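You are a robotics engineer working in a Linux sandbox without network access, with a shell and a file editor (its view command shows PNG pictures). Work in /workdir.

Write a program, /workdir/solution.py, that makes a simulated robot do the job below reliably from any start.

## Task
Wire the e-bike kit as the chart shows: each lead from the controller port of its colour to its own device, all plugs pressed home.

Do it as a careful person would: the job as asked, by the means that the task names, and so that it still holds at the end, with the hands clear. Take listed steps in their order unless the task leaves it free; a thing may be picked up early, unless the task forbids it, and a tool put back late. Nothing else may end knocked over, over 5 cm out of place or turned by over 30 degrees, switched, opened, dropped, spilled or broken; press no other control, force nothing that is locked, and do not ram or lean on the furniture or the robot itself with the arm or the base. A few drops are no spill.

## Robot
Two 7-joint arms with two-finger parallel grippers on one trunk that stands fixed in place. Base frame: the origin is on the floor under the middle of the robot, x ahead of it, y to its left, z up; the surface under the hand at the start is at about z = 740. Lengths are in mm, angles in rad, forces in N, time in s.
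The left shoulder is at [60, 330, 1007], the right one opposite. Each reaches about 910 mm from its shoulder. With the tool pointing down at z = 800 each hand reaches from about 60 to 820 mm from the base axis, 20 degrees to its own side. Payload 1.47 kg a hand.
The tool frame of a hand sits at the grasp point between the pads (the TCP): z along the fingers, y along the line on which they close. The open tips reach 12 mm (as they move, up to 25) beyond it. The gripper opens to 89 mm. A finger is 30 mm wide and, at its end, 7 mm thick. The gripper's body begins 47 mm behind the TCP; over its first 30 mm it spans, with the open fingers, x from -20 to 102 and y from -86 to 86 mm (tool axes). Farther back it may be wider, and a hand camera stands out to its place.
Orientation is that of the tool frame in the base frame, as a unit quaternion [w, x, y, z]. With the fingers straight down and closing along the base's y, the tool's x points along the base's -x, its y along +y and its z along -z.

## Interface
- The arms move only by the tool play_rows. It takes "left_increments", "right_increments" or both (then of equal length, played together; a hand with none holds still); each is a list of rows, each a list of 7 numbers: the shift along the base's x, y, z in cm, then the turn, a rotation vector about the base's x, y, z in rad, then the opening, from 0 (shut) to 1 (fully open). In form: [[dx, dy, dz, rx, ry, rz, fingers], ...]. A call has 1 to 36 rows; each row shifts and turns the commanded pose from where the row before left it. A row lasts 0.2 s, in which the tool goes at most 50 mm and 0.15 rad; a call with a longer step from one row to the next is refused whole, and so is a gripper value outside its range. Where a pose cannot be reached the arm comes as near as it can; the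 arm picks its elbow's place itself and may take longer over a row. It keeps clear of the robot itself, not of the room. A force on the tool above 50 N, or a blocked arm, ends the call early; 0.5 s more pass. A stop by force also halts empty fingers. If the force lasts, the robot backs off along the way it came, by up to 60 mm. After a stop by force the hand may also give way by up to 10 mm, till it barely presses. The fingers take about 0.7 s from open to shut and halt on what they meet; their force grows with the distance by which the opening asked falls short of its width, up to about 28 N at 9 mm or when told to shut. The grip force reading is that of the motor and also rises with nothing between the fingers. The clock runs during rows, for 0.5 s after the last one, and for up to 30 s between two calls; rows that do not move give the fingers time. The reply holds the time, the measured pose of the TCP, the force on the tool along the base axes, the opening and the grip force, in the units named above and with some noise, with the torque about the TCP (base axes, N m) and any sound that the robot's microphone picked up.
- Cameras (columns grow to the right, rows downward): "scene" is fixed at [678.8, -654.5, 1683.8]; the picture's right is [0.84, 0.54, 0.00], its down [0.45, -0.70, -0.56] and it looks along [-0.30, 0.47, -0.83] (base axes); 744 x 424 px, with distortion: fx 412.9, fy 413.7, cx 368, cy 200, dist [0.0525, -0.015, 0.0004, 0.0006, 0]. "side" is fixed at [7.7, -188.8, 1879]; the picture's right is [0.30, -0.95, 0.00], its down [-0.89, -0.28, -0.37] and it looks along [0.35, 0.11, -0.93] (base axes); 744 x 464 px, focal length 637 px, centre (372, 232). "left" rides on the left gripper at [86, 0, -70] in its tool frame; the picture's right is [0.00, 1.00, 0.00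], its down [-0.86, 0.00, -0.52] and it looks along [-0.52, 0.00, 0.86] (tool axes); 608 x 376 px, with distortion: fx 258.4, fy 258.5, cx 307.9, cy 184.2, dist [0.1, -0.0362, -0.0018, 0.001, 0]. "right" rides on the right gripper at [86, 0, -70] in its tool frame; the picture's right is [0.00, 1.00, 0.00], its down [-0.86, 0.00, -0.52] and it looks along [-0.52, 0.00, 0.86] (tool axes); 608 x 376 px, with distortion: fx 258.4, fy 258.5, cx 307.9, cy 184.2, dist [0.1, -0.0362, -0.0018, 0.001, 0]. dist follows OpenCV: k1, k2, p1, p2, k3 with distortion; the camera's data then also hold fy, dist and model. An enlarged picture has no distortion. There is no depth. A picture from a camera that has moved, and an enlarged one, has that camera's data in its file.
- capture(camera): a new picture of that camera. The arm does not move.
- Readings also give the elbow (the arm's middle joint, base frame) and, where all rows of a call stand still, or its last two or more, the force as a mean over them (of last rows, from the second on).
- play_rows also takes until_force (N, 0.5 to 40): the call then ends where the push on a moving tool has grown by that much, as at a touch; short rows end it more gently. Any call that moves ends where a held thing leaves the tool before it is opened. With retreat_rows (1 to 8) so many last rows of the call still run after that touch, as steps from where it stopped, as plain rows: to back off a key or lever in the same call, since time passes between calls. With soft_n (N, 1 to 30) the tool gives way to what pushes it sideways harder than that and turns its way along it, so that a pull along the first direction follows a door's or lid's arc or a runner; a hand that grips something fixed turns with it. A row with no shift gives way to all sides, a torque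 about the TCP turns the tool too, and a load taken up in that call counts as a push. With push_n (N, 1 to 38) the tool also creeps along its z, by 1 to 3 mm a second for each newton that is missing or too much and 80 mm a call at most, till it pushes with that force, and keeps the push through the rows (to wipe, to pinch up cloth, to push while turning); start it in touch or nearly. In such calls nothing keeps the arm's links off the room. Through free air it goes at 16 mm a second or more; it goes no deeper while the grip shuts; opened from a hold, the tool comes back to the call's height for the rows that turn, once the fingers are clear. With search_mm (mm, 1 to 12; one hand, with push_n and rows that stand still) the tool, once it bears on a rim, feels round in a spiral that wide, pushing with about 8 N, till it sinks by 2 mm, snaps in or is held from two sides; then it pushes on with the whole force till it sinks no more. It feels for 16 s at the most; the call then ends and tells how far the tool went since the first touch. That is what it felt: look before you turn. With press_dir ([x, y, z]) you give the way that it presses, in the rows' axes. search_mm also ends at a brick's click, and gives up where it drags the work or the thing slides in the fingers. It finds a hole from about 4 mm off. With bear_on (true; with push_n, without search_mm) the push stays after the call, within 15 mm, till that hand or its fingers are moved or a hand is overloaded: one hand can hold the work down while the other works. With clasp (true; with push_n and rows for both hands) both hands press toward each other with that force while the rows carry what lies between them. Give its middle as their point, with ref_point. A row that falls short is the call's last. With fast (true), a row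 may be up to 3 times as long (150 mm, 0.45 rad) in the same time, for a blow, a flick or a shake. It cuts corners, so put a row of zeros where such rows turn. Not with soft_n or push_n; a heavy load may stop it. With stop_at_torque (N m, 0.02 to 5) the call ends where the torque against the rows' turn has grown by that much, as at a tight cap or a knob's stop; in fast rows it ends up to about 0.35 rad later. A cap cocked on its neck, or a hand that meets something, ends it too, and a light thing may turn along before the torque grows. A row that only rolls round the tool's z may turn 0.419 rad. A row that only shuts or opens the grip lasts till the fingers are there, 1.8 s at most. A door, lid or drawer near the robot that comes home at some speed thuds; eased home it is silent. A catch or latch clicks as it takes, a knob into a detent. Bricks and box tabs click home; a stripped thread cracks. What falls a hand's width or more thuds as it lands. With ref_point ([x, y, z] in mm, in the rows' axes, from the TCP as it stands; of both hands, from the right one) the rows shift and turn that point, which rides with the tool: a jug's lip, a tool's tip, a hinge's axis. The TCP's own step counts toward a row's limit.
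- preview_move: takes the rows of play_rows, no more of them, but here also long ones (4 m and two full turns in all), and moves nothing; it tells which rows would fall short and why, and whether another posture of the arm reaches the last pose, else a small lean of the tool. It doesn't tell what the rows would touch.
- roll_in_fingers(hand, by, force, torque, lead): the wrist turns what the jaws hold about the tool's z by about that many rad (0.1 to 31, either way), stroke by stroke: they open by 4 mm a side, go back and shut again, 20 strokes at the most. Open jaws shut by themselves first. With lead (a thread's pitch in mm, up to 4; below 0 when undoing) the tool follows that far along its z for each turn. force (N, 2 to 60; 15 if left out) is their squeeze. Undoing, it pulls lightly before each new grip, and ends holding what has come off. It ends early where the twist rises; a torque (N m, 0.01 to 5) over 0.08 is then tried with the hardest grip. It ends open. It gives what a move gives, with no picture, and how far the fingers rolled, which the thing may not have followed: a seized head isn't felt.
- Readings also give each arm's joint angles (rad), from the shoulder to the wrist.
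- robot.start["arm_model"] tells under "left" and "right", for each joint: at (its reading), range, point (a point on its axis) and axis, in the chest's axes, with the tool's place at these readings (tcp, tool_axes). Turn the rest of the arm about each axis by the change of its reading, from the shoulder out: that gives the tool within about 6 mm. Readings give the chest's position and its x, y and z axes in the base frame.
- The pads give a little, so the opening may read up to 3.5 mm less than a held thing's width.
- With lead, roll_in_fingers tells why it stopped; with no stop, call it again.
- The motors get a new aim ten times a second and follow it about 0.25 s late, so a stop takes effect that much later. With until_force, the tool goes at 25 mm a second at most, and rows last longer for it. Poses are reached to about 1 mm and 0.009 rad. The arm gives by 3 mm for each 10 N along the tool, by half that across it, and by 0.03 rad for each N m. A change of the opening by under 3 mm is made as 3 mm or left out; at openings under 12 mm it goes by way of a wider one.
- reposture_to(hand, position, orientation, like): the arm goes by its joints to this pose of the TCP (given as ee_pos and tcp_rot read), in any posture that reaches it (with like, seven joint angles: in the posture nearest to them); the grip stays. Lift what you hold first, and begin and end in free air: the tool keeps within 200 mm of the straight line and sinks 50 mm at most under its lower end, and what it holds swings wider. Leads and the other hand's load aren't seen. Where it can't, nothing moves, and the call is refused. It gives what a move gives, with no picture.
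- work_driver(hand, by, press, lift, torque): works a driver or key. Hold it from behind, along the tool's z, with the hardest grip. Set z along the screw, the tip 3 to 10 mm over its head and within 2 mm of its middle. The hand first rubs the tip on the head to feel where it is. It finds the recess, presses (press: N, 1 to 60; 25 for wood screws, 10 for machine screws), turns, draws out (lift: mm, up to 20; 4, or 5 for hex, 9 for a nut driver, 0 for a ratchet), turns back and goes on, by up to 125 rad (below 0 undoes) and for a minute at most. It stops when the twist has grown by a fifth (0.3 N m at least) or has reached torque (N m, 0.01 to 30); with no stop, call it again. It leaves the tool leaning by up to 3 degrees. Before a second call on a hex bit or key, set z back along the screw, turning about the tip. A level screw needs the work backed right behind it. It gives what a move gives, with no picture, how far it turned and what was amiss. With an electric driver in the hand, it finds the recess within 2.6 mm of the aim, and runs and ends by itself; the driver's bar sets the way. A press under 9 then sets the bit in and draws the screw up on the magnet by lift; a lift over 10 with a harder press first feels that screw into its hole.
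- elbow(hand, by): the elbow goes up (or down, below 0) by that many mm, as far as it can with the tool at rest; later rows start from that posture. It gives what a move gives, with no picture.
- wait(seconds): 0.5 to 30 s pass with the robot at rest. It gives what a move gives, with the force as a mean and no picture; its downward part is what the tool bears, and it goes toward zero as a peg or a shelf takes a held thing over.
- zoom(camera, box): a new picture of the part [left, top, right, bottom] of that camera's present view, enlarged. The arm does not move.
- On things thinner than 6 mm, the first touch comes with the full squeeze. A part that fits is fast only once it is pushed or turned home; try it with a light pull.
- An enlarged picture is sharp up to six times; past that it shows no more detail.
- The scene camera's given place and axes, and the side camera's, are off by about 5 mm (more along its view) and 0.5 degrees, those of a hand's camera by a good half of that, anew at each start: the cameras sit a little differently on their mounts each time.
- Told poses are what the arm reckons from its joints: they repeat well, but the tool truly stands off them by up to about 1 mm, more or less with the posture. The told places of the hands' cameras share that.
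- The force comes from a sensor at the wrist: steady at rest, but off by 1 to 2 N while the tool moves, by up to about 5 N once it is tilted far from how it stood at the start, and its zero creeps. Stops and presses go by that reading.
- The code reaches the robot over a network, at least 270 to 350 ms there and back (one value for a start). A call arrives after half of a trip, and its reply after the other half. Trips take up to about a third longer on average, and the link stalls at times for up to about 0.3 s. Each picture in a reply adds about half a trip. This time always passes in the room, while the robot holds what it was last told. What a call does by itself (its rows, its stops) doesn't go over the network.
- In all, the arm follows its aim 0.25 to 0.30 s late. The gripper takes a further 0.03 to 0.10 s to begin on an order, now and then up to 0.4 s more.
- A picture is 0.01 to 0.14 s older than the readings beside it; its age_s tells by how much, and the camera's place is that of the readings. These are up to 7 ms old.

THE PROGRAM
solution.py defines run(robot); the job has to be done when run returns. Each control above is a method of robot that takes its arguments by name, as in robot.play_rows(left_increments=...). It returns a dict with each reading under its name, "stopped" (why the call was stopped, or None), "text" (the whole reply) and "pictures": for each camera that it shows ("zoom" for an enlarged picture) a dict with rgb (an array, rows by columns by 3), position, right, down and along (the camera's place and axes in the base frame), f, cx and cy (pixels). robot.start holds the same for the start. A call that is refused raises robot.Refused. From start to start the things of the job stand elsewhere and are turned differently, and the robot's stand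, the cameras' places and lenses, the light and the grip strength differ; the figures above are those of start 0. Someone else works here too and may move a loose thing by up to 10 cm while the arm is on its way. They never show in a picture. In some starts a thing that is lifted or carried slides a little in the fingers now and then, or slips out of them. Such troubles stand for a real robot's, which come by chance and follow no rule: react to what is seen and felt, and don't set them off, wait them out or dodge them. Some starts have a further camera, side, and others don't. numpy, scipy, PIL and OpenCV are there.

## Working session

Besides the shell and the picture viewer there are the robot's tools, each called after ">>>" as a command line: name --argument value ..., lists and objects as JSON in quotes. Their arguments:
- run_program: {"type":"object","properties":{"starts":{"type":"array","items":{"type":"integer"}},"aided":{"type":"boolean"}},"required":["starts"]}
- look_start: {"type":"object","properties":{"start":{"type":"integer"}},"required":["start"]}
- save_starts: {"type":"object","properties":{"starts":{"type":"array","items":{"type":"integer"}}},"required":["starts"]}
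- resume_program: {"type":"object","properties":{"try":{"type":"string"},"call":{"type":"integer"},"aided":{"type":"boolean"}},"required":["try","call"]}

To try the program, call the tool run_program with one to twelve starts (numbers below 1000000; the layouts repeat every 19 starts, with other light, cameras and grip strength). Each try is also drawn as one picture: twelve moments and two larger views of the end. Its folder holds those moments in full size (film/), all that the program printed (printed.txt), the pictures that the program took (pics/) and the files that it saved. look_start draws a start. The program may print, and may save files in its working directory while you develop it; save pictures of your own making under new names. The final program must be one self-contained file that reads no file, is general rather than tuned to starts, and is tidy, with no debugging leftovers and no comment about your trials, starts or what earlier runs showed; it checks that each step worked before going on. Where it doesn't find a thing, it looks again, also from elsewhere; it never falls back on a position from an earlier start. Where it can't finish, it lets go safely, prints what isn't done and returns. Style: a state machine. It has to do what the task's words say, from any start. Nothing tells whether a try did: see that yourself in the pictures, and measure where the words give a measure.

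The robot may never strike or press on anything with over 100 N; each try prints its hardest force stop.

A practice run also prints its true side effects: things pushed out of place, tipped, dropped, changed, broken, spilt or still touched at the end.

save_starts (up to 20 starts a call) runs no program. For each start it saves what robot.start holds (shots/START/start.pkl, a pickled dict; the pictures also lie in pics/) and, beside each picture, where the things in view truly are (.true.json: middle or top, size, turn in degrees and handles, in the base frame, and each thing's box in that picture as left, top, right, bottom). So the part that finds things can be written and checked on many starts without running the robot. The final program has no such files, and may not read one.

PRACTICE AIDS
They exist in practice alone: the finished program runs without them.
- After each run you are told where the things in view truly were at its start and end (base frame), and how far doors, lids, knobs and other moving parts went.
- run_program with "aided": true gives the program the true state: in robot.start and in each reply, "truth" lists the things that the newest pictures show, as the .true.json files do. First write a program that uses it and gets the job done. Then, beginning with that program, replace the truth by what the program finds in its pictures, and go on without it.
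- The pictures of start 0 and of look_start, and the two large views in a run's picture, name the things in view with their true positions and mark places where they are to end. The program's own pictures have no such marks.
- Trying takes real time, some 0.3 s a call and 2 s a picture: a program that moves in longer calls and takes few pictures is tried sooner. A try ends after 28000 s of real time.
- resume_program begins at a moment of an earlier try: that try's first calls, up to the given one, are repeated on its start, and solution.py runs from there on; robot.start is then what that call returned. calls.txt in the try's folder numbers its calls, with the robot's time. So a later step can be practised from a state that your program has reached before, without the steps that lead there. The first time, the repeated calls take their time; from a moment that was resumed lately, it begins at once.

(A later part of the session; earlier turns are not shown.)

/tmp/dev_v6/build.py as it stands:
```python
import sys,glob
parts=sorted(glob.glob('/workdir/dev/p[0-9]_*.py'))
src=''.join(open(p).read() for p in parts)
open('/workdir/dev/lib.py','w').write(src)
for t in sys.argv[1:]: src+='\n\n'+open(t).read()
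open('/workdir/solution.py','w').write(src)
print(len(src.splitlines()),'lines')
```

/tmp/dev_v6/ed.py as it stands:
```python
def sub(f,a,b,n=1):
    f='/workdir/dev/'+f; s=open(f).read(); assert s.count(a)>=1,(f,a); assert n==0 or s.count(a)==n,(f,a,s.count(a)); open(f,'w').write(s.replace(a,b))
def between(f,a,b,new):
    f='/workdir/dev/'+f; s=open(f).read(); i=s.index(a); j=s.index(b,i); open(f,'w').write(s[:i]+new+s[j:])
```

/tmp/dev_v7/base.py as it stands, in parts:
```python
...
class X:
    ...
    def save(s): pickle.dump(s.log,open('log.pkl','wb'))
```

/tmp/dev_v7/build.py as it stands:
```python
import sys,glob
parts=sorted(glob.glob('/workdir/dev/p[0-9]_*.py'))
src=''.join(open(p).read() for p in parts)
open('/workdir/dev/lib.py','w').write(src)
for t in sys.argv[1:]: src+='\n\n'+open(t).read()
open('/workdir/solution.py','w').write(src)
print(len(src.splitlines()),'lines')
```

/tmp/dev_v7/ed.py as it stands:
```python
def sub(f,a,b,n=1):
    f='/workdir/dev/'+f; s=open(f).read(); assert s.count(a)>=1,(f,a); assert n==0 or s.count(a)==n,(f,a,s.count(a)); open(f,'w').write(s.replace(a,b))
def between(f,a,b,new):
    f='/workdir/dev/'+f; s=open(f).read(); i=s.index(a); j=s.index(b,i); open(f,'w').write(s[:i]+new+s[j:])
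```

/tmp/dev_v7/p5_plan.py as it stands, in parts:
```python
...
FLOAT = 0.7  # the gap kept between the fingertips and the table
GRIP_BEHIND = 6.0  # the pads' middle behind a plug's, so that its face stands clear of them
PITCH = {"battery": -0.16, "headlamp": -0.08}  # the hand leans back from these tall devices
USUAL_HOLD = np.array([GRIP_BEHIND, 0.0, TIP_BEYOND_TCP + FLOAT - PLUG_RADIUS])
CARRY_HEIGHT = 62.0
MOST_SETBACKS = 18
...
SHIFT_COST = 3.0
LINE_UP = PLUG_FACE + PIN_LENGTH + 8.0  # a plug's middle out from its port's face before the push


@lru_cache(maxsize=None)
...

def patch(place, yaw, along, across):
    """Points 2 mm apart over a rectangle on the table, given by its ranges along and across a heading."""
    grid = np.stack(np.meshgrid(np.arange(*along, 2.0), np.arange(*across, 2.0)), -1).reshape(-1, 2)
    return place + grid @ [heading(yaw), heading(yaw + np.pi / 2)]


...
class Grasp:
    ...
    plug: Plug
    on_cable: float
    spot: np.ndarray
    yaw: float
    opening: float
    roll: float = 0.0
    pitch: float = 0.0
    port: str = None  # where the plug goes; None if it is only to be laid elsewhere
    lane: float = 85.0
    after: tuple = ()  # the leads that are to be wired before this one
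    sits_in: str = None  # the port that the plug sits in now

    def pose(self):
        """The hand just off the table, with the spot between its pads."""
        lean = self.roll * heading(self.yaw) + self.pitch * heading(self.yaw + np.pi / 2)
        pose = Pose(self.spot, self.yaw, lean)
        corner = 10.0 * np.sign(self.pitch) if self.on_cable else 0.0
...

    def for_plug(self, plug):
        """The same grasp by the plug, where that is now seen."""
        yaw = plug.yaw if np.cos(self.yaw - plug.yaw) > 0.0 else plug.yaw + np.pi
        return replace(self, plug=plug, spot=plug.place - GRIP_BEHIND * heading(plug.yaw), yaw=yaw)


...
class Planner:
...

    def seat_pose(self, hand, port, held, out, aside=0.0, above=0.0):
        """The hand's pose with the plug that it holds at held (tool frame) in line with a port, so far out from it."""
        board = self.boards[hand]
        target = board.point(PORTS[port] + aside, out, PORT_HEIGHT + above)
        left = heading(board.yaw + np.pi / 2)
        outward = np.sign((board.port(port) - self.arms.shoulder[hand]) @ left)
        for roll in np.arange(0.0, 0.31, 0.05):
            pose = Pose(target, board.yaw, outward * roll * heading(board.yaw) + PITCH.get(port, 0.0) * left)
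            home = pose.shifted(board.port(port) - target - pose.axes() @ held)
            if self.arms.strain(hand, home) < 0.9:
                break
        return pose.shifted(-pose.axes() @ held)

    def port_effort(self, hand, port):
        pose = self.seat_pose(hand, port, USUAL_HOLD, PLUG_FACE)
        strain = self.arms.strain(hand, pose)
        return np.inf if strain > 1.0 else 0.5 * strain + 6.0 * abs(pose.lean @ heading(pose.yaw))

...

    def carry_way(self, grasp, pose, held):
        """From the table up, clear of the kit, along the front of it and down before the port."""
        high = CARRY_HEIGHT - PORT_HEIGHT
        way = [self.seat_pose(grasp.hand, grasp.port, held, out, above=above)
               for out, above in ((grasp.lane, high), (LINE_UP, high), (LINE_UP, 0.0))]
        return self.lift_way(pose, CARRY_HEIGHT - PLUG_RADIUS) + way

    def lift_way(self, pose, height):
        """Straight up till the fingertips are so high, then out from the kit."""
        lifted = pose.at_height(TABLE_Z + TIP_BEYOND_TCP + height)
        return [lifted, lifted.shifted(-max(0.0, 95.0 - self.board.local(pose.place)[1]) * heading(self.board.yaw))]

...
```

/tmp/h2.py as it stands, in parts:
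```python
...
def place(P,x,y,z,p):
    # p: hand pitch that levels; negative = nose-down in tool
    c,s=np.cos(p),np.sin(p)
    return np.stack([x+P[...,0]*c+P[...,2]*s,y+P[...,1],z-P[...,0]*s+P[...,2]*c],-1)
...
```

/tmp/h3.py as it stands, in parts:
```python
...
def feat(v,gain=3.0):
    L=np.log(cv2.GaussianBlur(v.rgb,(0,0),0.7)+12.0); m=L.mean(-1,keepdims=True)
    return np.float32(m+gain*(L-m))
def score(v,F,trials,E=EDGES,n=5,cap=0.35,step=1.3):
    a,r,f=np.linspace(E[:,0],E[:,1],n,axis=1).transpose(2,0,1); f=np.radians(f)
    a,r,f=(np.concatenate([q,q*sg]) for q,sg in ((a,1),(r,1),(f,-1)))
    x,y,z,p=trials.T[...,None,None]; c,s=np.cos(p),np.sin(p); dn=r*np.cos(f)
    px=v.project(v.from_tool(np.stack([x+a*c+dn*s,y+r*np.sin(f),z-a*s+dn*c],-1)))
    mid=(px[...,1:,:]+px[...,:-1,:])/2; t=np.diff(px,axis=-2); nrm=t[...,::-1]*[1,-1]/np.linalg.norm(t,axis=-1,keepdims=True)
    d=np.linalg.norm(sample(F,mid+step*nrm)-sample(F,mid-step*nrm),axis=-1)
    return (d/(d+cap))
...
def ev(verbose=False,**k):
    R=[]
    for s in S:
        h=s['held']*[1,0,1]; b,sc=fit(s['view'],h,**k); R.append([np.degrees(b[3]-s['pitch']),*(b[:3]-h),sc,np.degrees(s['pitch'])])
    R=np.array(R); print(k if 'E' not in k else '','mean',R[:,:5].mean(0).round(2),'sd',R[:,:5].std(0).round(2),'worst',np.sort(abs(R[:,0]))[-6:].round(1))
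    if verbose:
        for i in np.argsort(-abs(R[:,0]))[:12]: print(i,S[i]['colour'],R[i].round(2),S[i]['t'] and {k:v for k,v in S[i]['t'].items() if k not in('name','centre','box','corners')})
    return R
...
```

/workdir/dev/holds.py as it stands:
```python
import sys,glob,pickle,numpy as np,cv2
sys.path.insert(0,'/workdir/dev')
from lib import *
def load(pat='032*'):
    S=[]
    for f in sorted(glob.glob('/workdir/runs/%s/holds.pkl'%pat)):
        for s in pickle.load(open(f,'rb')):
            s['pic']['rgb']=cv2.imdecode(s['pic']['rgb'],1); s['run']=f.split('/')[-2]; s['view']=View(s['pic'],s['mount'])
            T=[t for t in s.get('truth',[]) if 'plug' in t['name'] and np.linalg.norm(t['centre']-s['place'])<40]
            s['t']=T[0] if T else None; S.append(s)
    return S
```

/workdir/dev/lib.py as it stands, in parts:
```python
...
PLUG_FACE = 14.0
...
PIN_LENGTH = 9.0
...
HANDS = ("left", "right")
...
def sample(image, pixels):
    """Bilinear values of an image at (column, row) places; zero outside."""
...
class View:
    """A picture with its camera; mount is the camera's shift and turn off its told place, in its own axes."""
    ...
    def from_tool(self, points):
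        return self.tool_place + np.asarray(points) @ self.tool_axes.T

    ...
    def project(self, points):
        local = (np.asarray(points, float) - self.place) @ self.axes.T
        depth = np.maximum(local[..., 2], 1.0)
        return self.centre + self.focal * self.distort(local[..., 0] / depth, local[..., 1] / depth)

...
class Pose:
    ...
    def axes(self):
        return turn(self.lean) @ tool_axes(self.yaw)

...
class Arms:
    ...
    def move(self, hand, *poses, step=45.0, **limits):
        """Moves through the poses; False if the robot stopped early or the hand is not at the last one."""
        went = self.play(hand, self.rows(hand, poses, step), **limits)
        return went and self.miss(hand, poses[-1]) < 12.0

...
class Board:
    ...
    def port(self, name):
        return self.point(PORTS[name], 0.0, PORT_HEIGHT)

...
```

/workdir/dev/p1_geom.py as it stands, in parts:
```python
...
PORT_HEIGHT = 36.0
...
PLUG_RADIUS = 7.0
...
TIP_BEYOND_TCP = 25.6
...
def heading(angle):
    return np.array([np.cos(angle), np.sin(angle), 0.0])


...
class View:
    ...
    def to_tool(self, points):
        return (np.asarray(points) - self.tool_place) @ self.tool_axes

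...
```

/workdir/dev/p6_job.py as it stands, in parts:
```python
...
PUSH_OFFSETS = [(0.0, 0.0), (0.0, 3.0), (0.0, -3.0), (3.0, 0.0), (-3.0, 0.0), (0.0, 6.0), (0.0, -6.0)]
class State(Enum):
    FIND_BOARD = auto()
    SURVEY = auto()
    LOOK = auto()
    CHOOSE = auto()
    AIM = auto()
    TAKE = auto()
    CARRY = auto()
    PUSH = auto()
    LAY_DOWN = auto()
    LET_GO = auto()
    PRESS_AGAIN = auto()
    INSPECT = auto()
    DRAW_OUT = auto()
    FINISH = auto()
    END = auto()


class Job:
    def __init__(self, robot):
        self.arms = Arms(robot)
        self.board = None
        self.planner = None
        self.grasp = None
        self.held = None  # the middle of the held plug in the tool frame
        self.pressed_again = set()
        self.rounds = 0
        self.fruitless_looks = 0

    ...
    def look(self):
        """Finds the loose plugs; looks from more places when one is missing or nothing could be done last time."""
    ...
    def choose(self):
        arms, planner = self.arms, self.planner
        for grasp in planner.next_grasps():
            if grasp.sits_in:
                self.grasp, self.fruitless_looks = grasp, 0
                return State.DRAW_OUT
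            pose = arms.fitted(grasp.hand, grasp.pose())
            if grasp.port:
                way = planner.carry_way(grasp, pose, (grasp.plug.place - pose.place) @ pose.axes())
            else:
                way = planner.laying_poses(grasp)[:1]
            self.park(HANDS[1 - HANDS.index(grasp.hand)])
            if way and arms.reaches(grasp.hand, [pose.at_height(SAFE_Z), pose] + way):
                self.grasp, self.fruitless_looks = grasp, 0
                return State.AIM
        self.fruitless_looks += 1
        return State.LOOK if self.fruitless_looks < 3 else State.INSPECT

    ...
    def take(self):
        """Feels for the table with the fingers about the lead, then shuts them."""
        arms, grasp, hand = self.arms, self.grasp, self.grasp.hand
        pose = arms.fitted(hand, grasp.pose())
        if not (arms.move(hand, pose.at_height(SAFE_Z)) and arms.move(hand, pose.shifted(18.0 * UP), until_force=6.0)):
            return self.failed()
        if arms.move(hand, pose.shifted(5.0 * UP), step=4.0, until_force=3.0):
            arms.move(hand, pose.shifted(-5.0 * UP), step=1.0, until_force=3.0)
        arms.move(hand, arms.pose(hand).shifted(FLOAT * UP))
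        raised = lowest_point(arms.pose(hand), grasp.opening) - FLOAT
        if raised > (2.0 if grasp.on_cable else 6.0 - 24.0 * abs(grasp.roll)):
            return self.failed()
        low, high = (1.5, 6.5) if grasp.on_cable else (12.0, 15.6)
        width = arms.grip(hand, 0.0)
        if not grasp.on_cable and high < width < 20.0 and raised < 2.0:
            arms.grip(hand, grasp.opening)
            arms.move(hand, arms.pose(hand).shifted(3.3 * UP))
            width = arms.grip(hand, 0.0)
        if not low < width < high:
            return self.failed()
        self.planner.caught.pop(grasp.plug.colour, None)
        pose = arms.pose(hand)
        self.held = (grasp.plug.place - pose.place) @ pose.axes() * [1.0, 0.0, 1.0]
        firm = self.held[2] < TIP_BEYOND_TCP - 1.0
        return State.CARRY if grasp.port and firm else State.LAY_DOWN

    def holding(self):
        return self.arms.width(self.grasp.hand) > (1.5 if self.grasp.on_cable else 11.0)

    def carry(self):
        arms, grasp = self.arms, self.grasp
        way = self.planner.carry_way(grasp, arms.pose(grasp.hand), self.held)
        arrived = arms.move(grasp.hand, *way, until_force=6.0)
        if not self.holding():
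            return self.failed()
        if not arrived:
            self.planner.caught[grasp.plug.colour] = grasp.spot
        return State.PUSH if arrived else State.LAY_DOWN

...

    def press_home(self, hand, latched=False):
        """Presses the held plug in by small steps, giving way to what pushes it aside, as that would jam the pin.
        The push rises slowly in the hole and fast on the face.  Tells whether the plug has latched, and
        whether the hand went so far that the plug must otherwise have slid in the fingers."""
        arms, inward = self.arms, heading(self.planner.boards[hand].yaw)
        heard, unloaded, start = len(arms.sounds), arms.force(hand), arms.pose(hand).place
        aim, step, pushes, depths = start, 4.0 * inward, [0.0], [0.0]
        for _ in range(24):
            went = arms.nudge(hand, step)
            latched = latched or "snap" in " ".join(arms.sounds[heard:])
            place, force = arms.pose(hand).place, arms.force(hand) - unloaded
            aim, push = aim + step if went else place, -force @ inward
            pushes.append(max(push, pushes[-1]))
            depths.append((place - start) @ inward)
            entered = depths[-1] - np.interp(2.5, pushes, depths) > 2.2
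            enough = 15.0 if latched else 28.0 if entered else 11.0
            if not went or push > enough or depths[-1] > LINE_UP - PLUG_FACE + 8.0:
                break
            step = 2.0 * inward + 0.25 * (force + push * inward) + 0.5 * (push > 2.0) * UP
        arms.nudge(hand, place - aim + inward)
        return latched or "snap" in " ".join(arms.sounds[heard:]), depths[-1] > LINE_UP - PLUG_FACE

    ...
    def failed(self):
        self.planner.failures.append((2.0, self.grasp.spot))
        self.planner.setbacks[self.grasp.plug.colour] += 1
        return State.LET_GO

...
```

```bash
cd /workdir; cat > /tmp/h5.py <<'E'
import sys; sys.path.insert(0,'/tmp')
from h3 import *
def E(q):
    tip,rt,ch,rp,rb,a1,r1,a2,r2,r3,tail,r4=q
    return np.array([[(tip,rt,0),(tip,rt,60)],[(tip,rt,70),(tip-ch,rp,75)],[(tip-ch,rp,90),(14,rp,90)],[(14,rp,100),(14,rp,180)],[(14,rb,28),(14,rb,90)],[(14,rb,90),(0,rb,90)],
      [(a1,r1,110),(a2,r2,110)],[(a2,r2,112),(a2,r2,130)],[(-17,r3,97),(tail,r4,97)],[(tail,r4,100),(tail,r4,130)]],float)
q=np.array([23,1.6,1.0,2.5,7,-9,6.5,-14,4.7,3.25,-22,2.6]); R=np.load('/tmp/R.npy')
D=[]
for s,r in zip(S,R):
    if abs(r[0])>4: continue
    v=s['view']; h=s['held']*[1,0,1]; p=s['pitch']; ax=np.array([np.cos(p),0,-np.sin(p)]); up=-np.array([np.sin(p),0,np.cos(p)])
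    T=np.array([[*(h+0.2*up+t*ax+[0,r[2],0]),p] for t in np.arange(-2,3.6,.2)]); D.append((v,feat(v),T))
def tot(q,by=False):
    out=[]
    for v,F,T in D:
        sc=score(v,F,T,E(q)); out.append(sc[np.argmax(sc.mean((1,2)))].mean(-1))
    out=np.mean(out,0); return (out[:10]+out[10:])/2 if by else out.mean()
b=tot(q); print(b,tot(q,1).round(2))
for st in (.4,.2,.1):
    for i in range(len(q)):
        if i in(5,): continue
        for sg in(1,-1):
            while True:
                t=q.copy(); t[i]+=sg*st*(.5 if i in(1,3,4,6,8,9,11) else 1); x=tot(t)
                if x>b: b,q=x,t
                else: break
    print(st,round(b,4),q.round(2))
print(tot(q,1).round(2)); np.save('/tmp/E.npy',E(q))
R=ev(True,E=E(q)); np.save('/tmp/R2.npy',R)
for lo,hi in ((-25,-12),(-12,-3),(-3,3),(3,12),(12,25)):
    m=(R[:,5]>lo)&(R[:,5]<=hi); print(lo,hi,m.sum(),np.median(R[m],0).round(2),R[m].std(0).round(2))
E
python3 /tmp/h5.py | cut -c1-150
```

```text
0.6241258 [0.37 0.42 0.58 0.65 0.7  0.74 0.73 0.62 0.68 0.75]
0.4 0.6498 [ 23.4    1.6    1.8    2.7    7.    -9.     6.5  -12.8    4.9    3.65
 -22.     2.8 ]
0.2 0.6629 [ 23.2    1.8    5.8    2.7    6.9   -9.     6.7  -12.6    5.     3.55
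 -21.8    2.8 ]
0.1 0.666 [ 23.1    1.9    7.6    2.7    6.9   -9.     6.65 -12.4    5.1    3.6
 -21.8    2.8 ]
[0.4  0.47 0.66 0.64 0.75 0.73 0.77 0.74 0.73 0.76]
 mean [-0.54  0.39  0.07  0.23  0.68] sd [0.92 0.69 0.08 0.81 0.09] worst [2.2 2.4 2.7 2.9 3.7 4.3]
63 green [ 4.3   0.35  0.02 -0.69  0.66  0.  ] {'size': [14.0, 14.0, 46.0], 'yaw': 29.0, 'tilt': 95, 'foot_top_z': [792.0, 813.0]}
11 white [ -3.73  -0.22   0.14   1.79   0.47 -19.76] {'size': [14.0, 14.0, 46.0], 'yaw': -26.0, 'tilt': 89, 'foot_top_z': [794.0, 810.0]}
22 white [-2.930e+00  5.300e-01  2.000e-02 -1.570e+00  4.800e-01  2.241e+01] {'size': [14.0, 14.0, 46.0], 'yaw': 177.0, 'tilt': 90, 'foot_top_z': [795
54 white [-2.67  2.15  0.04 -1.12  0.45 20.43] {'size': [14.0, 14.0, 46.0], 'yaw': -8.0, 'tilt': 89, 'foot_top_z': [794.0, 811.0]}
40 white [-2.39  0.52  0.    0.47  0.47  6.69] {'size': [14.0, 14.0, 46.0], 'yaw': -6.0, 'tilt': 88, 'foot_top_z': [793.0, 811.0]}
51 white [-2.220e+00  1.020e+00  1.000e-02 -1.100e-01  4.600e-01  1.855e+01] {'size': [14.0, 14.0, 46.0], 'yaw': -4.0, 'tilt': 89, 'foot_top_z': [793.
82 yellow [-1.97 -0.58  0.16  0.48  0.7  14.86] None
61 red [ -1.82   0.21   0.15   2.18   0.72 -19.09] {'size': [14.0, 14.0, 46.0], 'yaw': 49.0, 'tilt': 90, 'foot_top_z': [794.0, 809.0]}
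33 orange [-1.72 -0.3   0.15 -0.27  0.67 20.92] {'size': [14.0, 14.0, 46.0], 'yaw': -179.0, 'tilt': 90, 'foot_top_z': [795.0, 810.0]}
83 red [-1.7   0.35  0.14 -0.69  0.69 19.46] {'size': [14.0, 14.0, 46.0], 'yaw': 2.0, 'tilt': 90, 'foot_top_z': [795.0, 810.0]}
72 red [ -1.55   0.2    0.15   2.11   0.74 -15.64] {'size': [14.0, 14.0, 46.0], 'yaw': 37.0, 'tilt': 90, 'foot_top_z': [795.0, 810.0]}
18 blue [-1.53  0.95  0.   -0.14  0.67 17.86] None
-25 -12 16 [ -0.72   0.09   0.13   0.97   0.72 -17.45] [1.08 0.63 0.09 0.69 0.07 3.55]
-12 -3 15 [-0.06  0.07  0.    0.48  0.72 -9.99] [0.46 0.63 0.07 0.88 0.1  3.08]
-3 3 31 [-0.43  0.45  0.02  0.39  0.71  0.  ] [0.97 0.74 0.08 0.45 0.09 0.78]
3 12 18 [-0.39  0.34  0.01  0.02  0.71  9.57] [0.68 0.53 0.07 0.31 0.06 2.28]
12 25 22 [-0.95  0.72  0.03 -0.62  0.66 18.4 ] [0.82 0.59 0.07 0.55 0.09 2.81]
```

```bash
cd /workdir; cat > /tmp/h6.py <<'E'
import sys; sys.path.insert(0,'/tmp')
from h3 import *
E1=np.array([[(23,1.8,0),(23,1.8,70)],[(22,2.7,90),(14,2.7,90)],[(14,2.7,100),(14,2.7,180)],[(14,7,28),(14,7,90)],[(14,7,90),(0,7,90)],
      [(-9,6.6,110),(-12.4,5.1,110)],[(-12.4,5.1,112),(-12.4,5.1,130)],[(-17,3.6,97),(-22,2.8,97)],[(-22,2.8,100),(-22,2.8,130)]],float)
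E2=np.delete(E1,[4],0); E3=np.delete(E1,[4,6],0)
def margin(E,gain,**k):
    M=[]
    for s in S:
        v=s['view']; F=feat(v,gain); held=s['held']*[1,0,1]; eye=v.to_tool(v.place); ray=(held-eye)/np.linalg.norm(held-eye); acr=np.cross([0,1,0],ray)
        B=np.array([[*acr,0],[*ray,0],[0,1,0,0],[0,0,0,1]])
        g=np.stack(np.meshgrid(*[np.linspace(-a,a,n) for a,n in [(5,21),(3,3),(0,1),(.5,21)]]),-1).reshape(-1,4); T=np.array([*held,0])+g@B
        sc=score(v,F,T,E,**k).mean((1,2))-0.0008*np.sum((T[:,:3]-held)**2,1); far=abs(T[:,3]-s['pitch'])>.14
        M.append(sc[~far].max()/sc[far].max())
    return np.sort(M)[[0,1,2,5,10,50]].round(2)
for n,E in(('E1',E1),('E2',E2),('E3',E3)):
    for gain,cap,step in((3,.35,1.3),(5,.35,1.3),(5,.6,1.3),(5,.35,1.8),(3,.2,1.3)):
        print(n,gain,cap,step,margin(E,gain,cap=cap,step=step),end=' '); R=ev(E=E,gain=gain,cap=cap,step=step)
E
python3 /tmp/h6.py | cut -c1-190
```

```text
E1 3 0.35 1.3 [1.06 1.07 1.07 1.08 1.09 1.22]  mean [-0.81  0.17  0.08  0.51  0.69] sd [0.96 0.73 0.08 0.81 0.09] worst [2.3 2.8 3.  3.2 3.2 4.3]
E1 5 0.35 1.3 [1.05 1.05 1.06 1.07 1.07 1.18]  mean [-0.83  0.09  0.08  0.61  0.75] sd [0.97 0.76 0.08 0.81 0.09] worst [2.3 2.8 3.  3.2 3.2 3.7]
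E1 5 0.6 1.3 [1.05 1.07 1.08 1.09 1.09 1.22]  mean [-0.85  0.06  0.08  0.63  0.66] sd [0.97 0.77 0.08 0.84 0.11] worst [2.6 2.8 3.  3.2 3.2 4.3]
E1 5 0.35 1.8 [1.03 1.04 1.04 1.05 1.06 1.15]  mean [-0.74 -0.03  0.07  0.71  0.78] sd [1.04 0.81 0.09 0.86 0.09] worst [2.8 2.8 3.  3.2 3.2 4.3]
E1 3 0.2 1.3 [1.05 1.05 1.05 1.06 1.07 1.18]  mean [-0.84  0.18  0.08  0.5   0.78] sd [0.98 0.74 0.09 0.78 0.07] worst [2.8 2.8 3.  3.2 3.2 4.3]
E2 3 0.35 1.3 [1.07 1.07 1.08 1.09 1.1  1.25]  mean [-1.05 -0.05  0.08  0.76  0.69] sd [0.94 0.69 0.08 0.73 0.09] worst [2.6 2.8 3.2 3.2 3.3 3.7]
E2 5 0.35 1.3 [1.06 1.06 1.06 1.08 1.08 1.21]  mean [-1.08 -0.14  0.08  0.87  0.74] sd [0.96 0.75 0.08 0.79 0.09] worst [2.8 2.8 3.2 3.2 3.3 3.7]
E2 5 0.6 1.3 [1.06 1.08 1.08 1.1  1.11 1.24]  mean [-1.09 -0.17  0.08  0.9   0.65] sd [0.92 0.72 0.08 0.79 0.11] worst [2.6 3.2 3.2 3.3 3.4 3.7]
E2 5 0.35 1.8 [1.04 1.04 1.04 1.06 1.07 1.17]  mean [-0.92 -0.2   0.07  0.89  0.78] sd [1.05 0.79 0.09 0.81 0.09] worst [2.8 2.8 3.  3.2 3.8 4.3]
E2 3 0.2 1.3 [1.05 1.05 1.05 1.07 1.08 1.2 ]  mean [-1.06 -0.04  0.08  0.75  0.78] sd [0.95 0.69 0.08 0.73 0.08] worst [2.8 2.8 3.2 3.2 3.3 3.7]
E3 3 0.35 1.3 [1.05 1.07 1.08 1.1  1.12 1.28]  mean [-1.09 -0.09  0.08  0.8   0.67] sd [0.95 0.68 0.09 0.73 0.09] worst [2.4 2.6 3.2 3.2 3.3 3.7]
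E3 5 0.35 1.3 [1.04 1.06 1.07 1.08 1.09 1.22]  mean [-1.05 -0.14  0.09  0.86  0.73] sd [0.95 0.76 0.08 0.78 0.09] worst [2.6 2.8 3.2 3.2 3.3 3.7]
E3 5 0.6 1.3 [1.06 1.08 1.09 1.1  1.12 1.27]  mean [-1.09 -0.16  0.08  0.88  0.64] sd [0.91 0.71 0.08 0.76 0.1 ] worst [2.3 2.6 3.2 3.2 3.3 3.7]
E3 5 0.35 1.8 [1.02 1.04 1.05 1.06 1.07 1.17]  mean [-0.99 -0.21  0.07  0.89  0.77] sd [0.98 0.78 0.09 0.8  0.09] worst [2.8 2.8 3.2 3.3 3.8 4.3]
E3 3 0.2 1.3 [1.04 1.05 1.06 1.08 1.09 1.21]  mean [-1.05 -0.03  0.08  0.73  0.77] sd [0.96 0.67 0.09 0.71 0.08] worst [2.6 2.8 3.2 3.2 3.3 3.7]
```

```bash
cd /workdir; cat > /tmp/h7.py <<'E'
import sys,glob,pickle; sys.path.insert(0,'/workdir/dev')
from lib import *
B=[]
for f in glob.glob('/workdir/shots/*/start.pkl'):
    s=pickle.load(open(f,'rb'))
    for h in HANDS:
        v=View(s['pictures'][h]); px=v.project(v.from_tool([[42,-14,32],[42,14,32],[-24,-14,2],[-24,14,2],[29,0,19],[-16,0,19]])); B.append([*px[:4].min(0),*px[:4].max(0),px[4,1],px[5,1],*v.rgb.shape[:2],v.focal[0]])
B=np.array(B); print(B.min(0).round(),B.max(0).round(),np.median(B,0).round(),sep='\n')
E
python3 /tmp/h7.py; cat dev/t_trace.py; cat dev/probe.sh; cat dev/tries.py
```

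```text
[275. 149. 341. 311. 191. 268. 376. 608. 258.]
[275. 149. 341. 311. 191. 268. 376. 608. 258.]
[275. 149. 341. 311. 191. 268. 376. 608. 258.]
# ---- development tracing only
import pickle as _pk, traceback as _tb
CAP=2800
_LOG=open('trace.txt','w'); _SNAP=[]
def _log(*a): print(*a,file=_LOG,flush=True)
np.set_printoptions(precision=1,suppress=True,linewidth=200)
def _loc(j,p): return '(%.0f,%.0f,%.1f)'%tuple(j.board.local(p)) if j.board else str(p)
class _Proxy:
    def __init__(s,r): s._r=r; s.start=r.start; s.Refused=r.Refused; s.n=0; s.job=None
    def __getattr__(s,k):
        f=getattr(s._r,k)
        def g(**kw):
            s.n+=1; r=f(**kw)
            if r.get('clock',0)>CAP: raise RuntimeError('sim time cap')
            if k=='play_rows':
                h='left' if 'left_increments' in kw else 'right'; rows=kw[h+'_increments']
                _log('     #%d t%.0f %s n%d uf=%s -> %s F%s w%.1f j7 %.2f %s %s'%(s.n,r['clock'],h[0],len(rows),kw.get('until_force'),_loc(s.job,np.array(r[h+'_ee_pos'])),r[h+'_contact_force'],r[h+'_grip_width'],r[h+'_joint angles'][6],'HEARD %s'%r['heard'] if r.get('heard') else '',('STOP '+r['stopped'][:70]) if r['stopped'] else '')+(' SHORT '+r['text'].split('as far as the arm can')[1][:90].split('\n')[0] if 'as far as the arm can' in r['text'] else ''))
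            elif k=='preview_move':
                if 'every row' not in r['text']: _log('     #%d preview'%s.n,r['text'][:200].replace('\n',' '))
            elif k=='reposture_to': h=kw['hand']; _log('     #%d REPOSTURE t%.0f'%(s.n,r['clock']),h,r[h+'_joint angles'],r[h+'_elbow'],r['stopped'])
            else: _log('     #%d %s %s'%(s.n,k,kw.get('camera')),r[kw['camera']+'_joint angles'][:3] if 'camera' in kw and kw['camera']+'_joint angles' in r else '')
            return r
        return g
def _wrap(name):
    f=getattr(Job,name)
    def g(j):
        n0=j.arms.robot.n; _FITS.clear(); _log('== %s #%d'%(name.upper(),n0)); r=f(j); P=j.planner
        if name=='survey' and P: _log('   boards',P.boards,j.arms.mount)
        if name=='look' and r is State.CHOOSE:
            _log('   loose',' '.join('%s%s/%.0f/%.2f%s'%(p.colour[0],_loc(j,p.place)[:-5]+')',np.degrees(p.yaw),p.likeness,'C'*bool(p.covered)) for ps in P.loose.values() for p in ps))
            _SNAP.append(dict(n=j.arms.robot.n,views=[(m.view.picture,np.concatenate([m.view.mount]),m.us[0],m.us[-1]) for m in P.overview.maps],seated=set(P.seated),loose=[(p.colour,p.place,p.yaw,p.likeness,p.covered) for ps in P.loose.values() for p in ps],failures=list(P.failures),setbacks=dict(P.setbacks),close=[]))
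        if name in('choose','aim') and r in(State.AIM,State.TAKE):
            G=j.grasp; _log('   GRASP %s %s port=%s cable=%.0f spot=%s yaw=%.0f open=%.0f roll=%.2f pitch=%.2f lane=%.0f like=%.2f'%(G.hand,G.plug.colour,G.port,G.on_cable,_loc(j,G.spot),np.degrees(G.yaw),G.opening,G.roll,G.pitch,G.lane,G.plug.likeness))
            if name=='choose': _SNAP[-1]['spot']=G.spot
        if name=='take' and r is not State.LET_GO: _log('   held',j.held)
        if name=='inspect': _log('   INSPECTED ->',r.name,len(P.seated),' '.join('%s:%.1f/%.2f'%(p.colour[0],j.board.local(p.place)[1]-14,p.likeness) for p in _FITS[-14:]))
        if name=='push': _log('   PUSHED',r.name,'calls',j.arms.robot.n-n0,'grip',j.arms.reply[j.grasp.hand+'_grasp_force'])
        if (name,r.name) in (('aim','LET_GO'),('take','LET_GO'),('carry','LET_GO'),('carry','LAY_DOWN'),('push','LAY_DOWN'),('inspect','DRAW_OUT'),('choose','DRAW_OUT'),('draw_out','LET_GO'),('choose','LOOK'),('choose','INSPECT')): _log('   TROUBLE',name,'->',r.name,' '.join('%s/%.0f/%.2f%s'%(_loc(j,p.place),np.degrees(p.yaw),p.likeness,'C'*bool(p.covered)) for p in _FITS[:4]) if name=='aim' else '')
        return r
    setattr(Job,name,g)
for _s in State:
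    if _s is not State.END: _wrap(_s.name.lower())
_FITS=[]; _fp=TableMap.fit_plug
def _fit(s,*a):
    p=_fp(s,*a); _FITS.append(p); return p
TableMap.fit_plug=_fit
_lk=Arms.look
def _look(s,hand,box=None):
    v=_lk(s,hand,box)
    if box and _SNAP: _SNAP[-1]['close'].append((hand,{k:(cv2.imencode('.png',x)[1] if k=='rgb' else x) for k,x in v.picture.items()},v.mount))
    return v
Arms.look=_look
_vi=View.__init__
def _vinit(s,picture,mount=(0.,)*6): _vi(s,picture,mount); s.mount=np.array(mount)
View.__init__=_vinit

import pickle
def _pics(j,out,tag,d=5.0):
    for middle in (290.,0.,-290.):
        pose=j.lookout(middle,235.,0.15).shifted((14.-d)*heading(j.board.yaw))
        v=j.view_from(pose)
        hand=min(HANDS,key=lambda h:np.linalg.norm(j.arms.pose(h).place-pose.place))
        for p in PORTS:
            if abs(PORTS[p]-middle)<145:
                c=v.project(j.board.point(PORTS[p],12.,PORT_HEIGHT))
                out.append((tag,p,d,hand,_lk(j.arms,hand,[int(c[0]-51),int(c[1]-31),int(c[0]+51),int(c[1]+32)]).picture))
def run(robot):
    p=_Proxy(robot); j=Job(p); p.job=j
    try: j.run(); out=[]; _pics(j,out,'end'); _pk.dump(out,open('probe.pkl','wb'))
    except Exception: _log(_tb.format_exc()); print(_tb.format_exc()[-600:])
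    for s in _SNAP:
        s['views']=[({k:(cv2.imencode('.png',v)[1] if k=='rgb' else v) for k,v in p.items()},m,a,b) for p,m,a,b in s['views']]
    if j.planner: _pk.dump(dict(snaps=_SNAP,board=(j.board.x,j.board.y,j.board.yaw),boards={h:(b.x,b.y,b.yaw) for h,b in j.planner.boards.items()},mount=j.arms.mount),open('snap.pkl','wb'))
#!/bin/bash
# probe.sh RUN tail.py : build solution.py with SNAP of that run
python3 - "$1" "$2" <<'P'
import pickle,sys
s=pickle.load(open('/workdir/runs/%s/snap.pkl'%sys.argv[1],'rb'))
S=dict(board=tuple(map(float,s['board'])),boards={h:tuple(map(float,b)) for h,b in s['boards'].items()},mount={h:[float(x) for x in m] for h,m in s['mount'].items()})
open('/tmp/tail.py','w').write('SNAP=%r\n'%S+open(sys.argv[2]).read())
P
python3 /workdir/dev/build.py /tmp/tail.py
import re,glob,sys,numpy as np
def pushes(f):
    L=open(f).read().split('\n'); out=[]; cur=None; g=None; held=None
    for l in L:
        if 'GRASP' in l: g=l
        elif l.startswith('   held'): held=[float(x) for x in l.split('[')[1].strip(']').split()]
        elif l.startswith('== PUSH'): cur=dict(run=f.split('/')[-2],g=g,held=held,tries=[],call=int(l.split('#')[1]),port=re.search(r'port=(.*?) cable',g).group(1),hand=g.split()[1])
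        elif cur is not None and 'PUSHED' in l: cur['ok']='LET_GO' in l; out.append(cur); cur=None
        elif cur is not None and '->' in l and 'F[' in l:
            p=[float(x) for x in re.search(r'-> \((.*?)\)',l).group(1).split(',')]; F=[float(x) for x in re.search(r'F\[(.*?)\]',l).group(1).split(',')]
            if 'uf=8' in l: cur['tries'].append([])
            cur['tries'][-1].append((p,F,'snap' in l))
    return out
def line(t): return ' '.join('%.0f/%.0f%s'%(p[1],-F[0],'*'*s) for p,F,s in t if -F[0]>1.5 or s)+'  u%.0f z%.1f>%.1f'%(t[0][0][0],t[0][0][2],t[-3][0][2])
if __name__=='__main__':
  for a in sys.argv[2:]:
    for f in sorted(glob.glob('/workdir/runs/%s*/trace.txt'%a)):
        for P in pushes(f):
            if sys.argv[1] in (P['port'],'all') or (sys.argv[1]=='bad' and len(P['tries'])>1):
                print(P['run'],'#%d'%P['call'],P['port'],P['hand'][0],'held',P['held'][0],P['held'][2],'ok' if P['ok'] else 'FAIL',len(P['tries']),'|',line(P['tries'][0]))
                if sys.argv[1]=='bad':
                    for t in P['tries'][1:3]: print(' '*50,'|',line(t))
```

```bash
cd /workdir/dev; cat >> p4_leads.py <<'E'


# ---------------------------------------------------------------- seeing a held plug
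HOLD_BOX = [177, 149, 439, 311]
# Edges on one side of a held plug as its hand's camera sees them, each from one point to another:
# along the axis, out from it, and degrees round it from the underside.
HELD_EDGES = np.array([[(23, 1.8, 0), (23, 1.8, 70)], [(22, 2.7, 90), (14, 2.7, 90)], [(14, 2.7, 100), (14, 2.7, 180)],
                       [(14, 7, 28), (14, 7, 90)], [(14, 7, 90), (0, 7, 90)], [(-9, 6.6, 110), (-12.4, 5.1, 110)],
                       [(-12.4, 5.1, 112), (-12.4, 5.1, 130)], [(-17, 3.6, 97), (-22, 2.8, 97)],
                       [(-22, 2.8, 100), (-22, 2.8, 130)]])


@dataclass(frozen=True)
class Hold:
    """How a plug sits in the fingers: its middle in the tool frame, and the hand's pitch that makes it level."""
    place: np.ndarray
    pitch: float

    def pin(self):
        return self.place + (PLUG_FACE + PIN_LENGTH) * np.array([np.cos(self.pitch), 0.0, -np.sin(self.pitch)])

    def within(self, lowest, highest):
        """The hold with the same pin that asks for no more pitch than the hand can give."""
        bounded = replace(self, pitch=float(np.clip(self.pitch, lowest, highest)))
        return replace(bounded, place=self.place + self.pin() - bounded.pin())


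def see_hold(view, guess):
    """The hold that best explains the edges in a picture of the plug between the fingers."""
    logs = np.log(cv2.GaussianBlur(view.rgb, (0, 0), 0.7) + 12.0)
    vivid = 3.0 * logs - 2.0 * logs.mean(-1, keepdims=True)
    edges = np.concatenate([HELD_EDGES, HELD_EDGES * [1, 1, -1]])
    along, radius, angle = np.linspace(edges[:, 0], edges[:, 1], 5, axis=1).transpose(2, 0, 1)
    aside, under = radius * np.sin(np.radians(angle)), radius * np.cos(np.radians(angle))

    def contrast(trials):
        x, y, z, pitch = trials.T[..., None, None]
        cos, sin = np.cos(pitch), np.sin(pitch)
        points = np.stack([x + along * cos + under * sin, y + aside, z - along * sin + under * cos], -1)
        pixels = view.project(view.from_tool(points))
        middles, chords = (pixels[..., 1:, :] + pixels[..., :-1, :]) / 2, np.diff(pixels, axis=-2)
        across = 1.3 * chords[..., ::-1] * [1, -1] / np.linalg.norm(chords, axis=-1, keepdims=True)
        change = np.linalg.norm(sample(vivid, middles + across) - sample(vivid, middles - across), axis=-1)
        return np.mean(change / (change + 0.35), axis=(1, 2))

    sight = guess.place - view.to_tool(view.place)
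    x, _, z = sight / np.linalg.norm(sight)
    ways = np.array([[z, 0, -x, 0], [x, 0, z, 0], [0, 1, 0, 0], [0, 0, 0, 1]])  # across the sight, along, aside, pitch
    best = np.append(guess.place, 0.0)
    for spans, counts in (((8.0, 6.0, 0.0, 0.5), (33, 5, 1, 21)), ((0.6, 3.0, 0.3, 0.075), (7, 5, 3, 7)),
                          ((0.2, 1.5, 0.15, 0.03), (5, 5, 3, 7))):
        trials = best + np.array(list(product(*map(np.linspace, np.negative(spans), spans, counts)))) @ ways
        best = trials[np.argmax(contrast(trials) - PRIOR * np.sum((trials[:, :3] - guess.place) ** 2, axis=1))]
    return Hold(best[:3] * [1.0, 0.0, 1.0], best[3])
E
echo 'PRIOR=0.0008' >> p4_leads.py; cd ..; python3 dev/build.py; cat > /tmp/h8.py <<'E'
import sys,time; sys.path.insert(0,'/workdir/dev')
from holds import *
import lib
S=load()
for prior in (.0008,.0004,.0002):
  lib.PRIOR=prior
  for off in ([0,0,0],[5,0,0],[-5,0,0],[0,0,3],[0,0,-3]):
    R=[]; t=time.time()
    for s in S:
        if s['t'] and s['t']['tilt']==95: continue
        h=Hold(s['held']*[1,0,1],s['pitch']); r=see_hold(s['view'],Hold(h.place+off,0.)); e=r.pin()-h.pin(); p=s['pitch']
        R.append([np.degrees(r.pitch-p),e@[np.cos(p),0,-np.sin(p)],-e@[np.sin(p),0,np.cos(p)],np.linalg.norm(r.place-h.place)])
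    R=np.array(R); print(prior,off,'mean',R.mean(0).round(2),'sd',R.std(0).round(2),'max',abs(R).max(0).round(1),round((time.time()-t)/101,2))
E
python3 /tmp/h8.py
```

```text
1569 lines
0.0008 [0, 0, 0] mean [-0.86  0.29 -0.87  1.06] sd [0.82 0.76 0.8  0.63] max [3.2 2.7 3.3 2.8] 0.08
0.0008 [5, 0, 0] mean [-0.    1.05  0.27  1.33] sd [1.37 0.84 1.15 0.91] max [9.1 3.6 8.5 6.2] 0.08
0.0008 [-5, 0, 0] mean [-1.57 -0.56 -1.98  1.68] sd [1.21 0.8  1.03 0.83] max [7.7 2.6 4.4 3.7] 0.08
0.0008 [0, 0, 3] mean [-1.43 -0.31 -1.74  1.49] sd [0.75 0.78 0.89 0.76] max [3.8 2.3 4.4 3.5] 0.08
0.0008 [0, 0, -3] mean [-0.29  0.81 -0.08  1.11] sd [1.03 0.77 0.81 0.7 ] max [6.  3.2 4.3 3.3] 0.08
0.0004 [0, 0, 0] mean [-0.9   0.25 -0.96  1.23] sd [0.8  0.89 0.95 0.71] max [3.2 3.  3.8 3.3] 0.09
0.0004 [5, 0, 0] mean [-0.45  0.7  -0.31  1.24] sd [1.23 0.91 1.21 0.84] max [9.1 3.6 8.5 6.2] 0.08
0.0004 [-5, 0, 0] mean [-1.45 -0.29 -1.72  1.58] sd [0.73 0.89 1.04 0.8 ] max [3.8 2.4 4.4 3.7] 0.09
0.0004 [0, 0, 3] mean [-1.31 -0.16 -1.56  1.46] sd [0.76 0.86 0.97 0.75] max [3.4 2.8 4.6 3.8] 0.08
0.0004 [0, 0, -3] mean [-0.64  0.52 -0.57  1.13] sd [0.79 0.85 0.84 0.68] max [3.  3.2 3.6 3.3] 0.09
0.0002 [0, 0, 0] mean [-0.94  0.22 -1.01  1.31] sd [0.76 0.95 0.99 0.75] max [3.2 3.2 3.8 3.4] 0.08
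0.0002 [5, 0, 0] mean [-0.69  0.45 -0.65  1.27] sd [1.31 0.97 1.39 0.92] max [9.7 4.  9.4 7. ] 0.09
0.0002 [-5, 0, 0] mean [-1.29 -0.12 -1.51  1.53] sd [0.73 0.97 1.11 0.81] max [3.5 2.8 4.4 3.7] 0.08
0.0002 [0, 0, 3] mean [-1.15 -0.   -1.35  1.44] sd [0.77 0.94 1.08 0.78] max [3.4 2.8 4.6 3.8] 0.08
0.0002 [0, 0, -3] mean [-0.81  0.36 -0.84  1.25] sd [0.75 0.93 0.97 0.76] max [3.  3.2 3.5 3.3] 0.09
```

```bash
cd /workdir/dev; python3 - <<'E'
from ed import *
between('p4_leads.py','HELD_EDGES = ','\n\n\n@dataclass(frozen=True)\nclass Hold','''HELD_EDGES = np.array([[(23.1, 1.9, 0), (23.1, 1.9, 60)], [(22.0, 2.7, 80), (14.0, 2.7, 90)],
                       [(14.0, 2.7, 100), (14.0, 2.7, 180)], [(14.0, 6.9, 28), (14.0, 6.9, 90)],
                       [(14.0, 6.9, 90), (0.0, 6.9, 90)], [(-9.0, 6.6, 110), (-12.4, 5.1, 110)],
                       [(-12.4, 5.1, 112), (-12.4, 5.1, 130)], [(-17.0, 3.6, 97), (-21.8, 2.8, 97)],
                       [(-21.8, 2.8, 100), (-21.8, 2.8, 130)]])''')
E
cd ..; python3 dev/build.py; sed -i 's/(.0008,.0004,.0002)/(.0008,.0005)/' /tmp/h8.py; python3 /tmp/h8.py
```

```text
1570 lines
0.0008 [0, 0, 0] mean [-0.63  0.42 -0.6   1.  ] sd [0.79 0.71 0.85 0.62] max [3.7 2.7 3.3 2.8] 0.09
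0.0008 [5, 0, 0] mean [0.32 1.25 0.66 1.55] sd [1.42 0.89 1.2  0.98] max [9.4 3.7 8.6 6.2] 0.09
0.0008 [-5, 0, 0] mean [-1.49 -0.35 -1.72  1.46] sd [0.71 0.74 0.87 0.65] max [3.8 2.3 3.8 3.1] 0.08
0.0008 [0, 0, 3] mean [-1.25 -0.09 -1.42  1.28] sd [0.7  0.73 0.88 0.64] max [3.7 2.2 3.9 3.2] 0.08
0.0008 [0, 0, -3] mean [-0.01  0.98  0.25  1.27] sd [1.05 0.82 0.89 0.78] max [6.9 3.1 5.3 3.3] 0.09
0.0005 [0, 0, 0] mean [-0.65  0.45 -0.62  1.1 ] sd [0.76 0.79 0.93 0.67] max [3.7 3.2 3.3 3.4] 0.09
0.0005 [5, 0, 0] mean [0.08 1.05 0.34 1.41] sd [1.41 0.94 1.27 0.97] max [9.4 3.7 8.6 6.2] 0.08
0.0005 [-5, 0, 0] mean [-1.3  -0.12 -1.43  1.33] sd [0.72 0.79 0.93 0.64] max [3.4 2.3 3.7 3.1] 0.08
0.0005 [0, 0, 3] mean [-1.1   0.05 -1.22  1.21] sd [0.76 0.75 0.96 0.66] max [3.7 2.3 3.9 3.2] 0.08
0.0005 [0, 0, -3] mean [-0.3   0.85 -0.09  1.2 ] sd [0.81 0.84 0.91 0.8 ] max [2.9 3.6 2.9 4. ] 0.08
```

```bash
cd /workdir/dev; python3 - <<'E'
from ed import *
sub('p4_leads.py','PRIOR=0.0008\n','')
sub('p4_leads.py','- PRIOR * np.sum','- 7e-4 * np.sum')
sub('p4_leads.py','''    def within(self''','''    def agrees(self, other):
        return abs(self.pitch - other.pitch) < 0.07 and np.linalg.norm(self.place - other.place) < 3.5

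    def within(self''')
sub('p5_plan.py','''USUAL_HOLD = np.array([GRIP_BEHIND, 0.0, TIP_BEYOND_TCP + FLOAT - PLUG_RADIUS])
''','')
sub('p5_plan.py','''LINE_UP = PLUG_FACE + PIN_LENGTH + 8.0  # a plug's middle out from its port's face before the push
''','''LINE_UP = PLUG_FACE + PIN_LENGTH + 8.0  # a plug's middle out from its port's face before the push
IN_SIGHT = 85.0  # so far out, the kit does not hide a carried plug from its hand's camera
''')
sub('p5_plan.py','''def patch(place''','''def usual_hold(port):
    return Hold(np.array([GRIP_BEHIND, 0.0, TIP_BEYOND_TCP + FLOAT - PLUG_RADIUS]), PITCH.get(port, 0.0))


def patch(place''')
sub('p5_plan.py','lane: float = 85.0','lane: float = IN_SIGHT')
sub('p5_plan.py','''    def for_plug(self, plug):''','''    def hold(self, pose):
        """How the plug comes to sit in fingers that shut at this pose."""
        return Hold((self.plug.place - pose.place) @ pose.axes() * [1.0, 0.0, 1.0], self.pitch)

    def for_plug(self, plug):''')
sub('p5_plan.py','''    def seat_pose(self, hand, port, held, out, aside=0.0, above=0.0):
        """The hand's pose with the plug that it holds at held (tool frame) in line with a port, so far out from it."""''','''    def seat_pose(self, hand, port, hold, out, aside=0.0, above=0.0):
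        """The hand's pose with the plug that it holds in line with a port, so far out from it."""''')
sub('p5_plan.py','heading(board.yaw) + PITCH.get(port, 0.0) * left)','heading(board.yaw) + hold.pitch * left)')
sub('p5_plan.py','pose.axes() @ held)','pose.axes() @ hold.place)',2)
sub('p5_plan.py','port, USUAL_HOLD, PLUG_FACE','port, usual_hold(port), PLUG_FACE')
between('p5_plan.py','    def carry_way(','    def lift_way','''    def over_port(self, grasp, hold, out):
        return self.seat_pose(grasp.hand, grasp.port, hold, out, above=CARRY_HEIGHT - PORT_HEIGHT)

    def carry_way(self, grasp, pose, hold):
        """From the table up, clear of the kit, and along the front of it to the port."""
        return self.lift_way(pose, CARRY_HEIGHT - PLUG_RADIUS) + [self.over_port(grasp, hold, grasp.lane)]

    def approach(self, grasp, hold):
        """In towards the port, over the seated plugs, and down before it."""
        return [self.over_port(grasp, hold, LINE_UP), self.seat_pose(grasp.hand, grasp.port, hold, LINE_UP)]

''')
f='p6_job.py'
sub(f,'''    CARRY = auto()
''','''    CARRY = auto()
    LINE_UP = auto()
''')
sub(f,'''        self.held = None  # the middle of the held plug in the tool frame
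''','''        self.hold = None
        self.offset = PUSH_OFFSETS[0]
        self.pushes = 0
''')
sub(f,'''                way = planner.carry_way(grasp, pose, (grasp.plug.place - pose.place) @ pose.axes())
''','''                way = planner.carry_way(grasp, pose, grasp.hold(pose)) + planner.approach(grasp, grasp.hold(pose))
''')
sub(f,'''        pose = arms.pose(hand)
        self.held = (grasp.plug.place - pose.place) @ pose.axes() * [1.0, 0.0, 1.0]
        firm = self.held[2] < TIP_BEYOND_TCP - 1.0
''','''        self.hold, self.pushes = grasp.hold(arms.pose(hand)), 0
        firm = self.hold.place[2] < TIP_BEYOND_TCP - 1.0
''')
between(f,'    def carry(self):','    def press_home','''    def bring(self, way, then):
        """Moves the held plug, minding that its lead may be caught or that it may slip out."""
        arrived = self.arms.move(self.grasp.hand, *way, until_force=6.0)
        if not self.holding():
            return self.failed()
        if not arrived:
            self.planner.caught[self.grasp.plug.colour] = self.grasp.spot
        return then if arrived else State.LAY_DOWN

    def carry(self):
        planner, grasp = self.planner, self.grasp
        way = planner.carry_way(grasp, self.arms.pose(grasp.hand), self.hold)
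        return self.bring(way + [planner.over_port(grasp, self.hold, IN_SIGHT)], State.LINE_UP)

    def line_up(self):
        """Looks whether the plug has tilted or slid in the fingers, and brings it before its port accordingly."""
        seen = see_hold(self.arms.look(self.grasp.hand, HOLD_BOX), self.hold)
        seen = seen.within(-0.45, usual_hold(self.grasp.port).pitch + 0.04)
        if seen.agrees(self.hold):
            self.offset = PUSH_OFFSETS[self.pushes]
        else:
            self.hold, self.offset = seen, PUSH_OFFSETS[0]
        return self.bring(self.planner.approach(self.grasp, self.hold), State.PUSH)

    def push(self):
        """Pushes the plug straight at its port; if it does not latch, backs off for another look and another try."""
        arms, planner, grasp, hand = self.arms, self.planner, self.grasp, self.grasp.hand
        before = planner.seat_pose(hand, grasp.port, self.hold, LINE_UP, *self.offset)
        self.pushes += 1
        if arms.move(hand, before, step=5.0, until_force=8.0):
            if self.press_home(hand):
                planner.seated.add(grasp.port)
                self.pressed_again.clear()
                return State.LET_GO
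            arms.move(hand, before, step=5.0)
            if self.pushes < len(PUSH_OFFSETS):
                return self.bring([planner.over_port(grasp, self.hold, IN_SIGHT)], State.LINE_UP)
        planner.setbacks[grasp.plug.colour] += 2
        return State.LAY_DOWN

''')
E
grep -n "held\b\|USUAL_HOLD" p6_job.py p5_plan.py
```

```text
p6_job.py:220:        """Moves the held plug, minding that its lead may be caught or that it may slip out."""
p6_job.py:260:        """Presses the held plug in by small steps, giving way to what pushes it aside, as that would jam the pin.
p6_job.py:288:            place = np.append((here.place + here.axes() @ self.held)[:2], TABLE_Z + PLUG_RADIUS)
p6_job.py:322:        self.held = USUAL_HOLD
p6_job.py:323:        pose = self.planner.seat_pose(hand, grasp.sits_in, self.held, PLUG_FACE + 1.0)
p6_job.py:371:        arms.move(hand, planner.seat_pose(hand, grasp.sits_in, self.held, LINE_UP), step=3.0)
p5_plan.py:10:PULL_BEHIND = 60.0  # a held plug drags its lead as if by this point behind it
p5_plan.py:173:        """By hand and lane, the cost of bringing a held end to a port and of wiring the other end after it."""
p5_plan.py:236:        self.caught = {}  # for a lead that was held back when carried, where its plug was let go
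```

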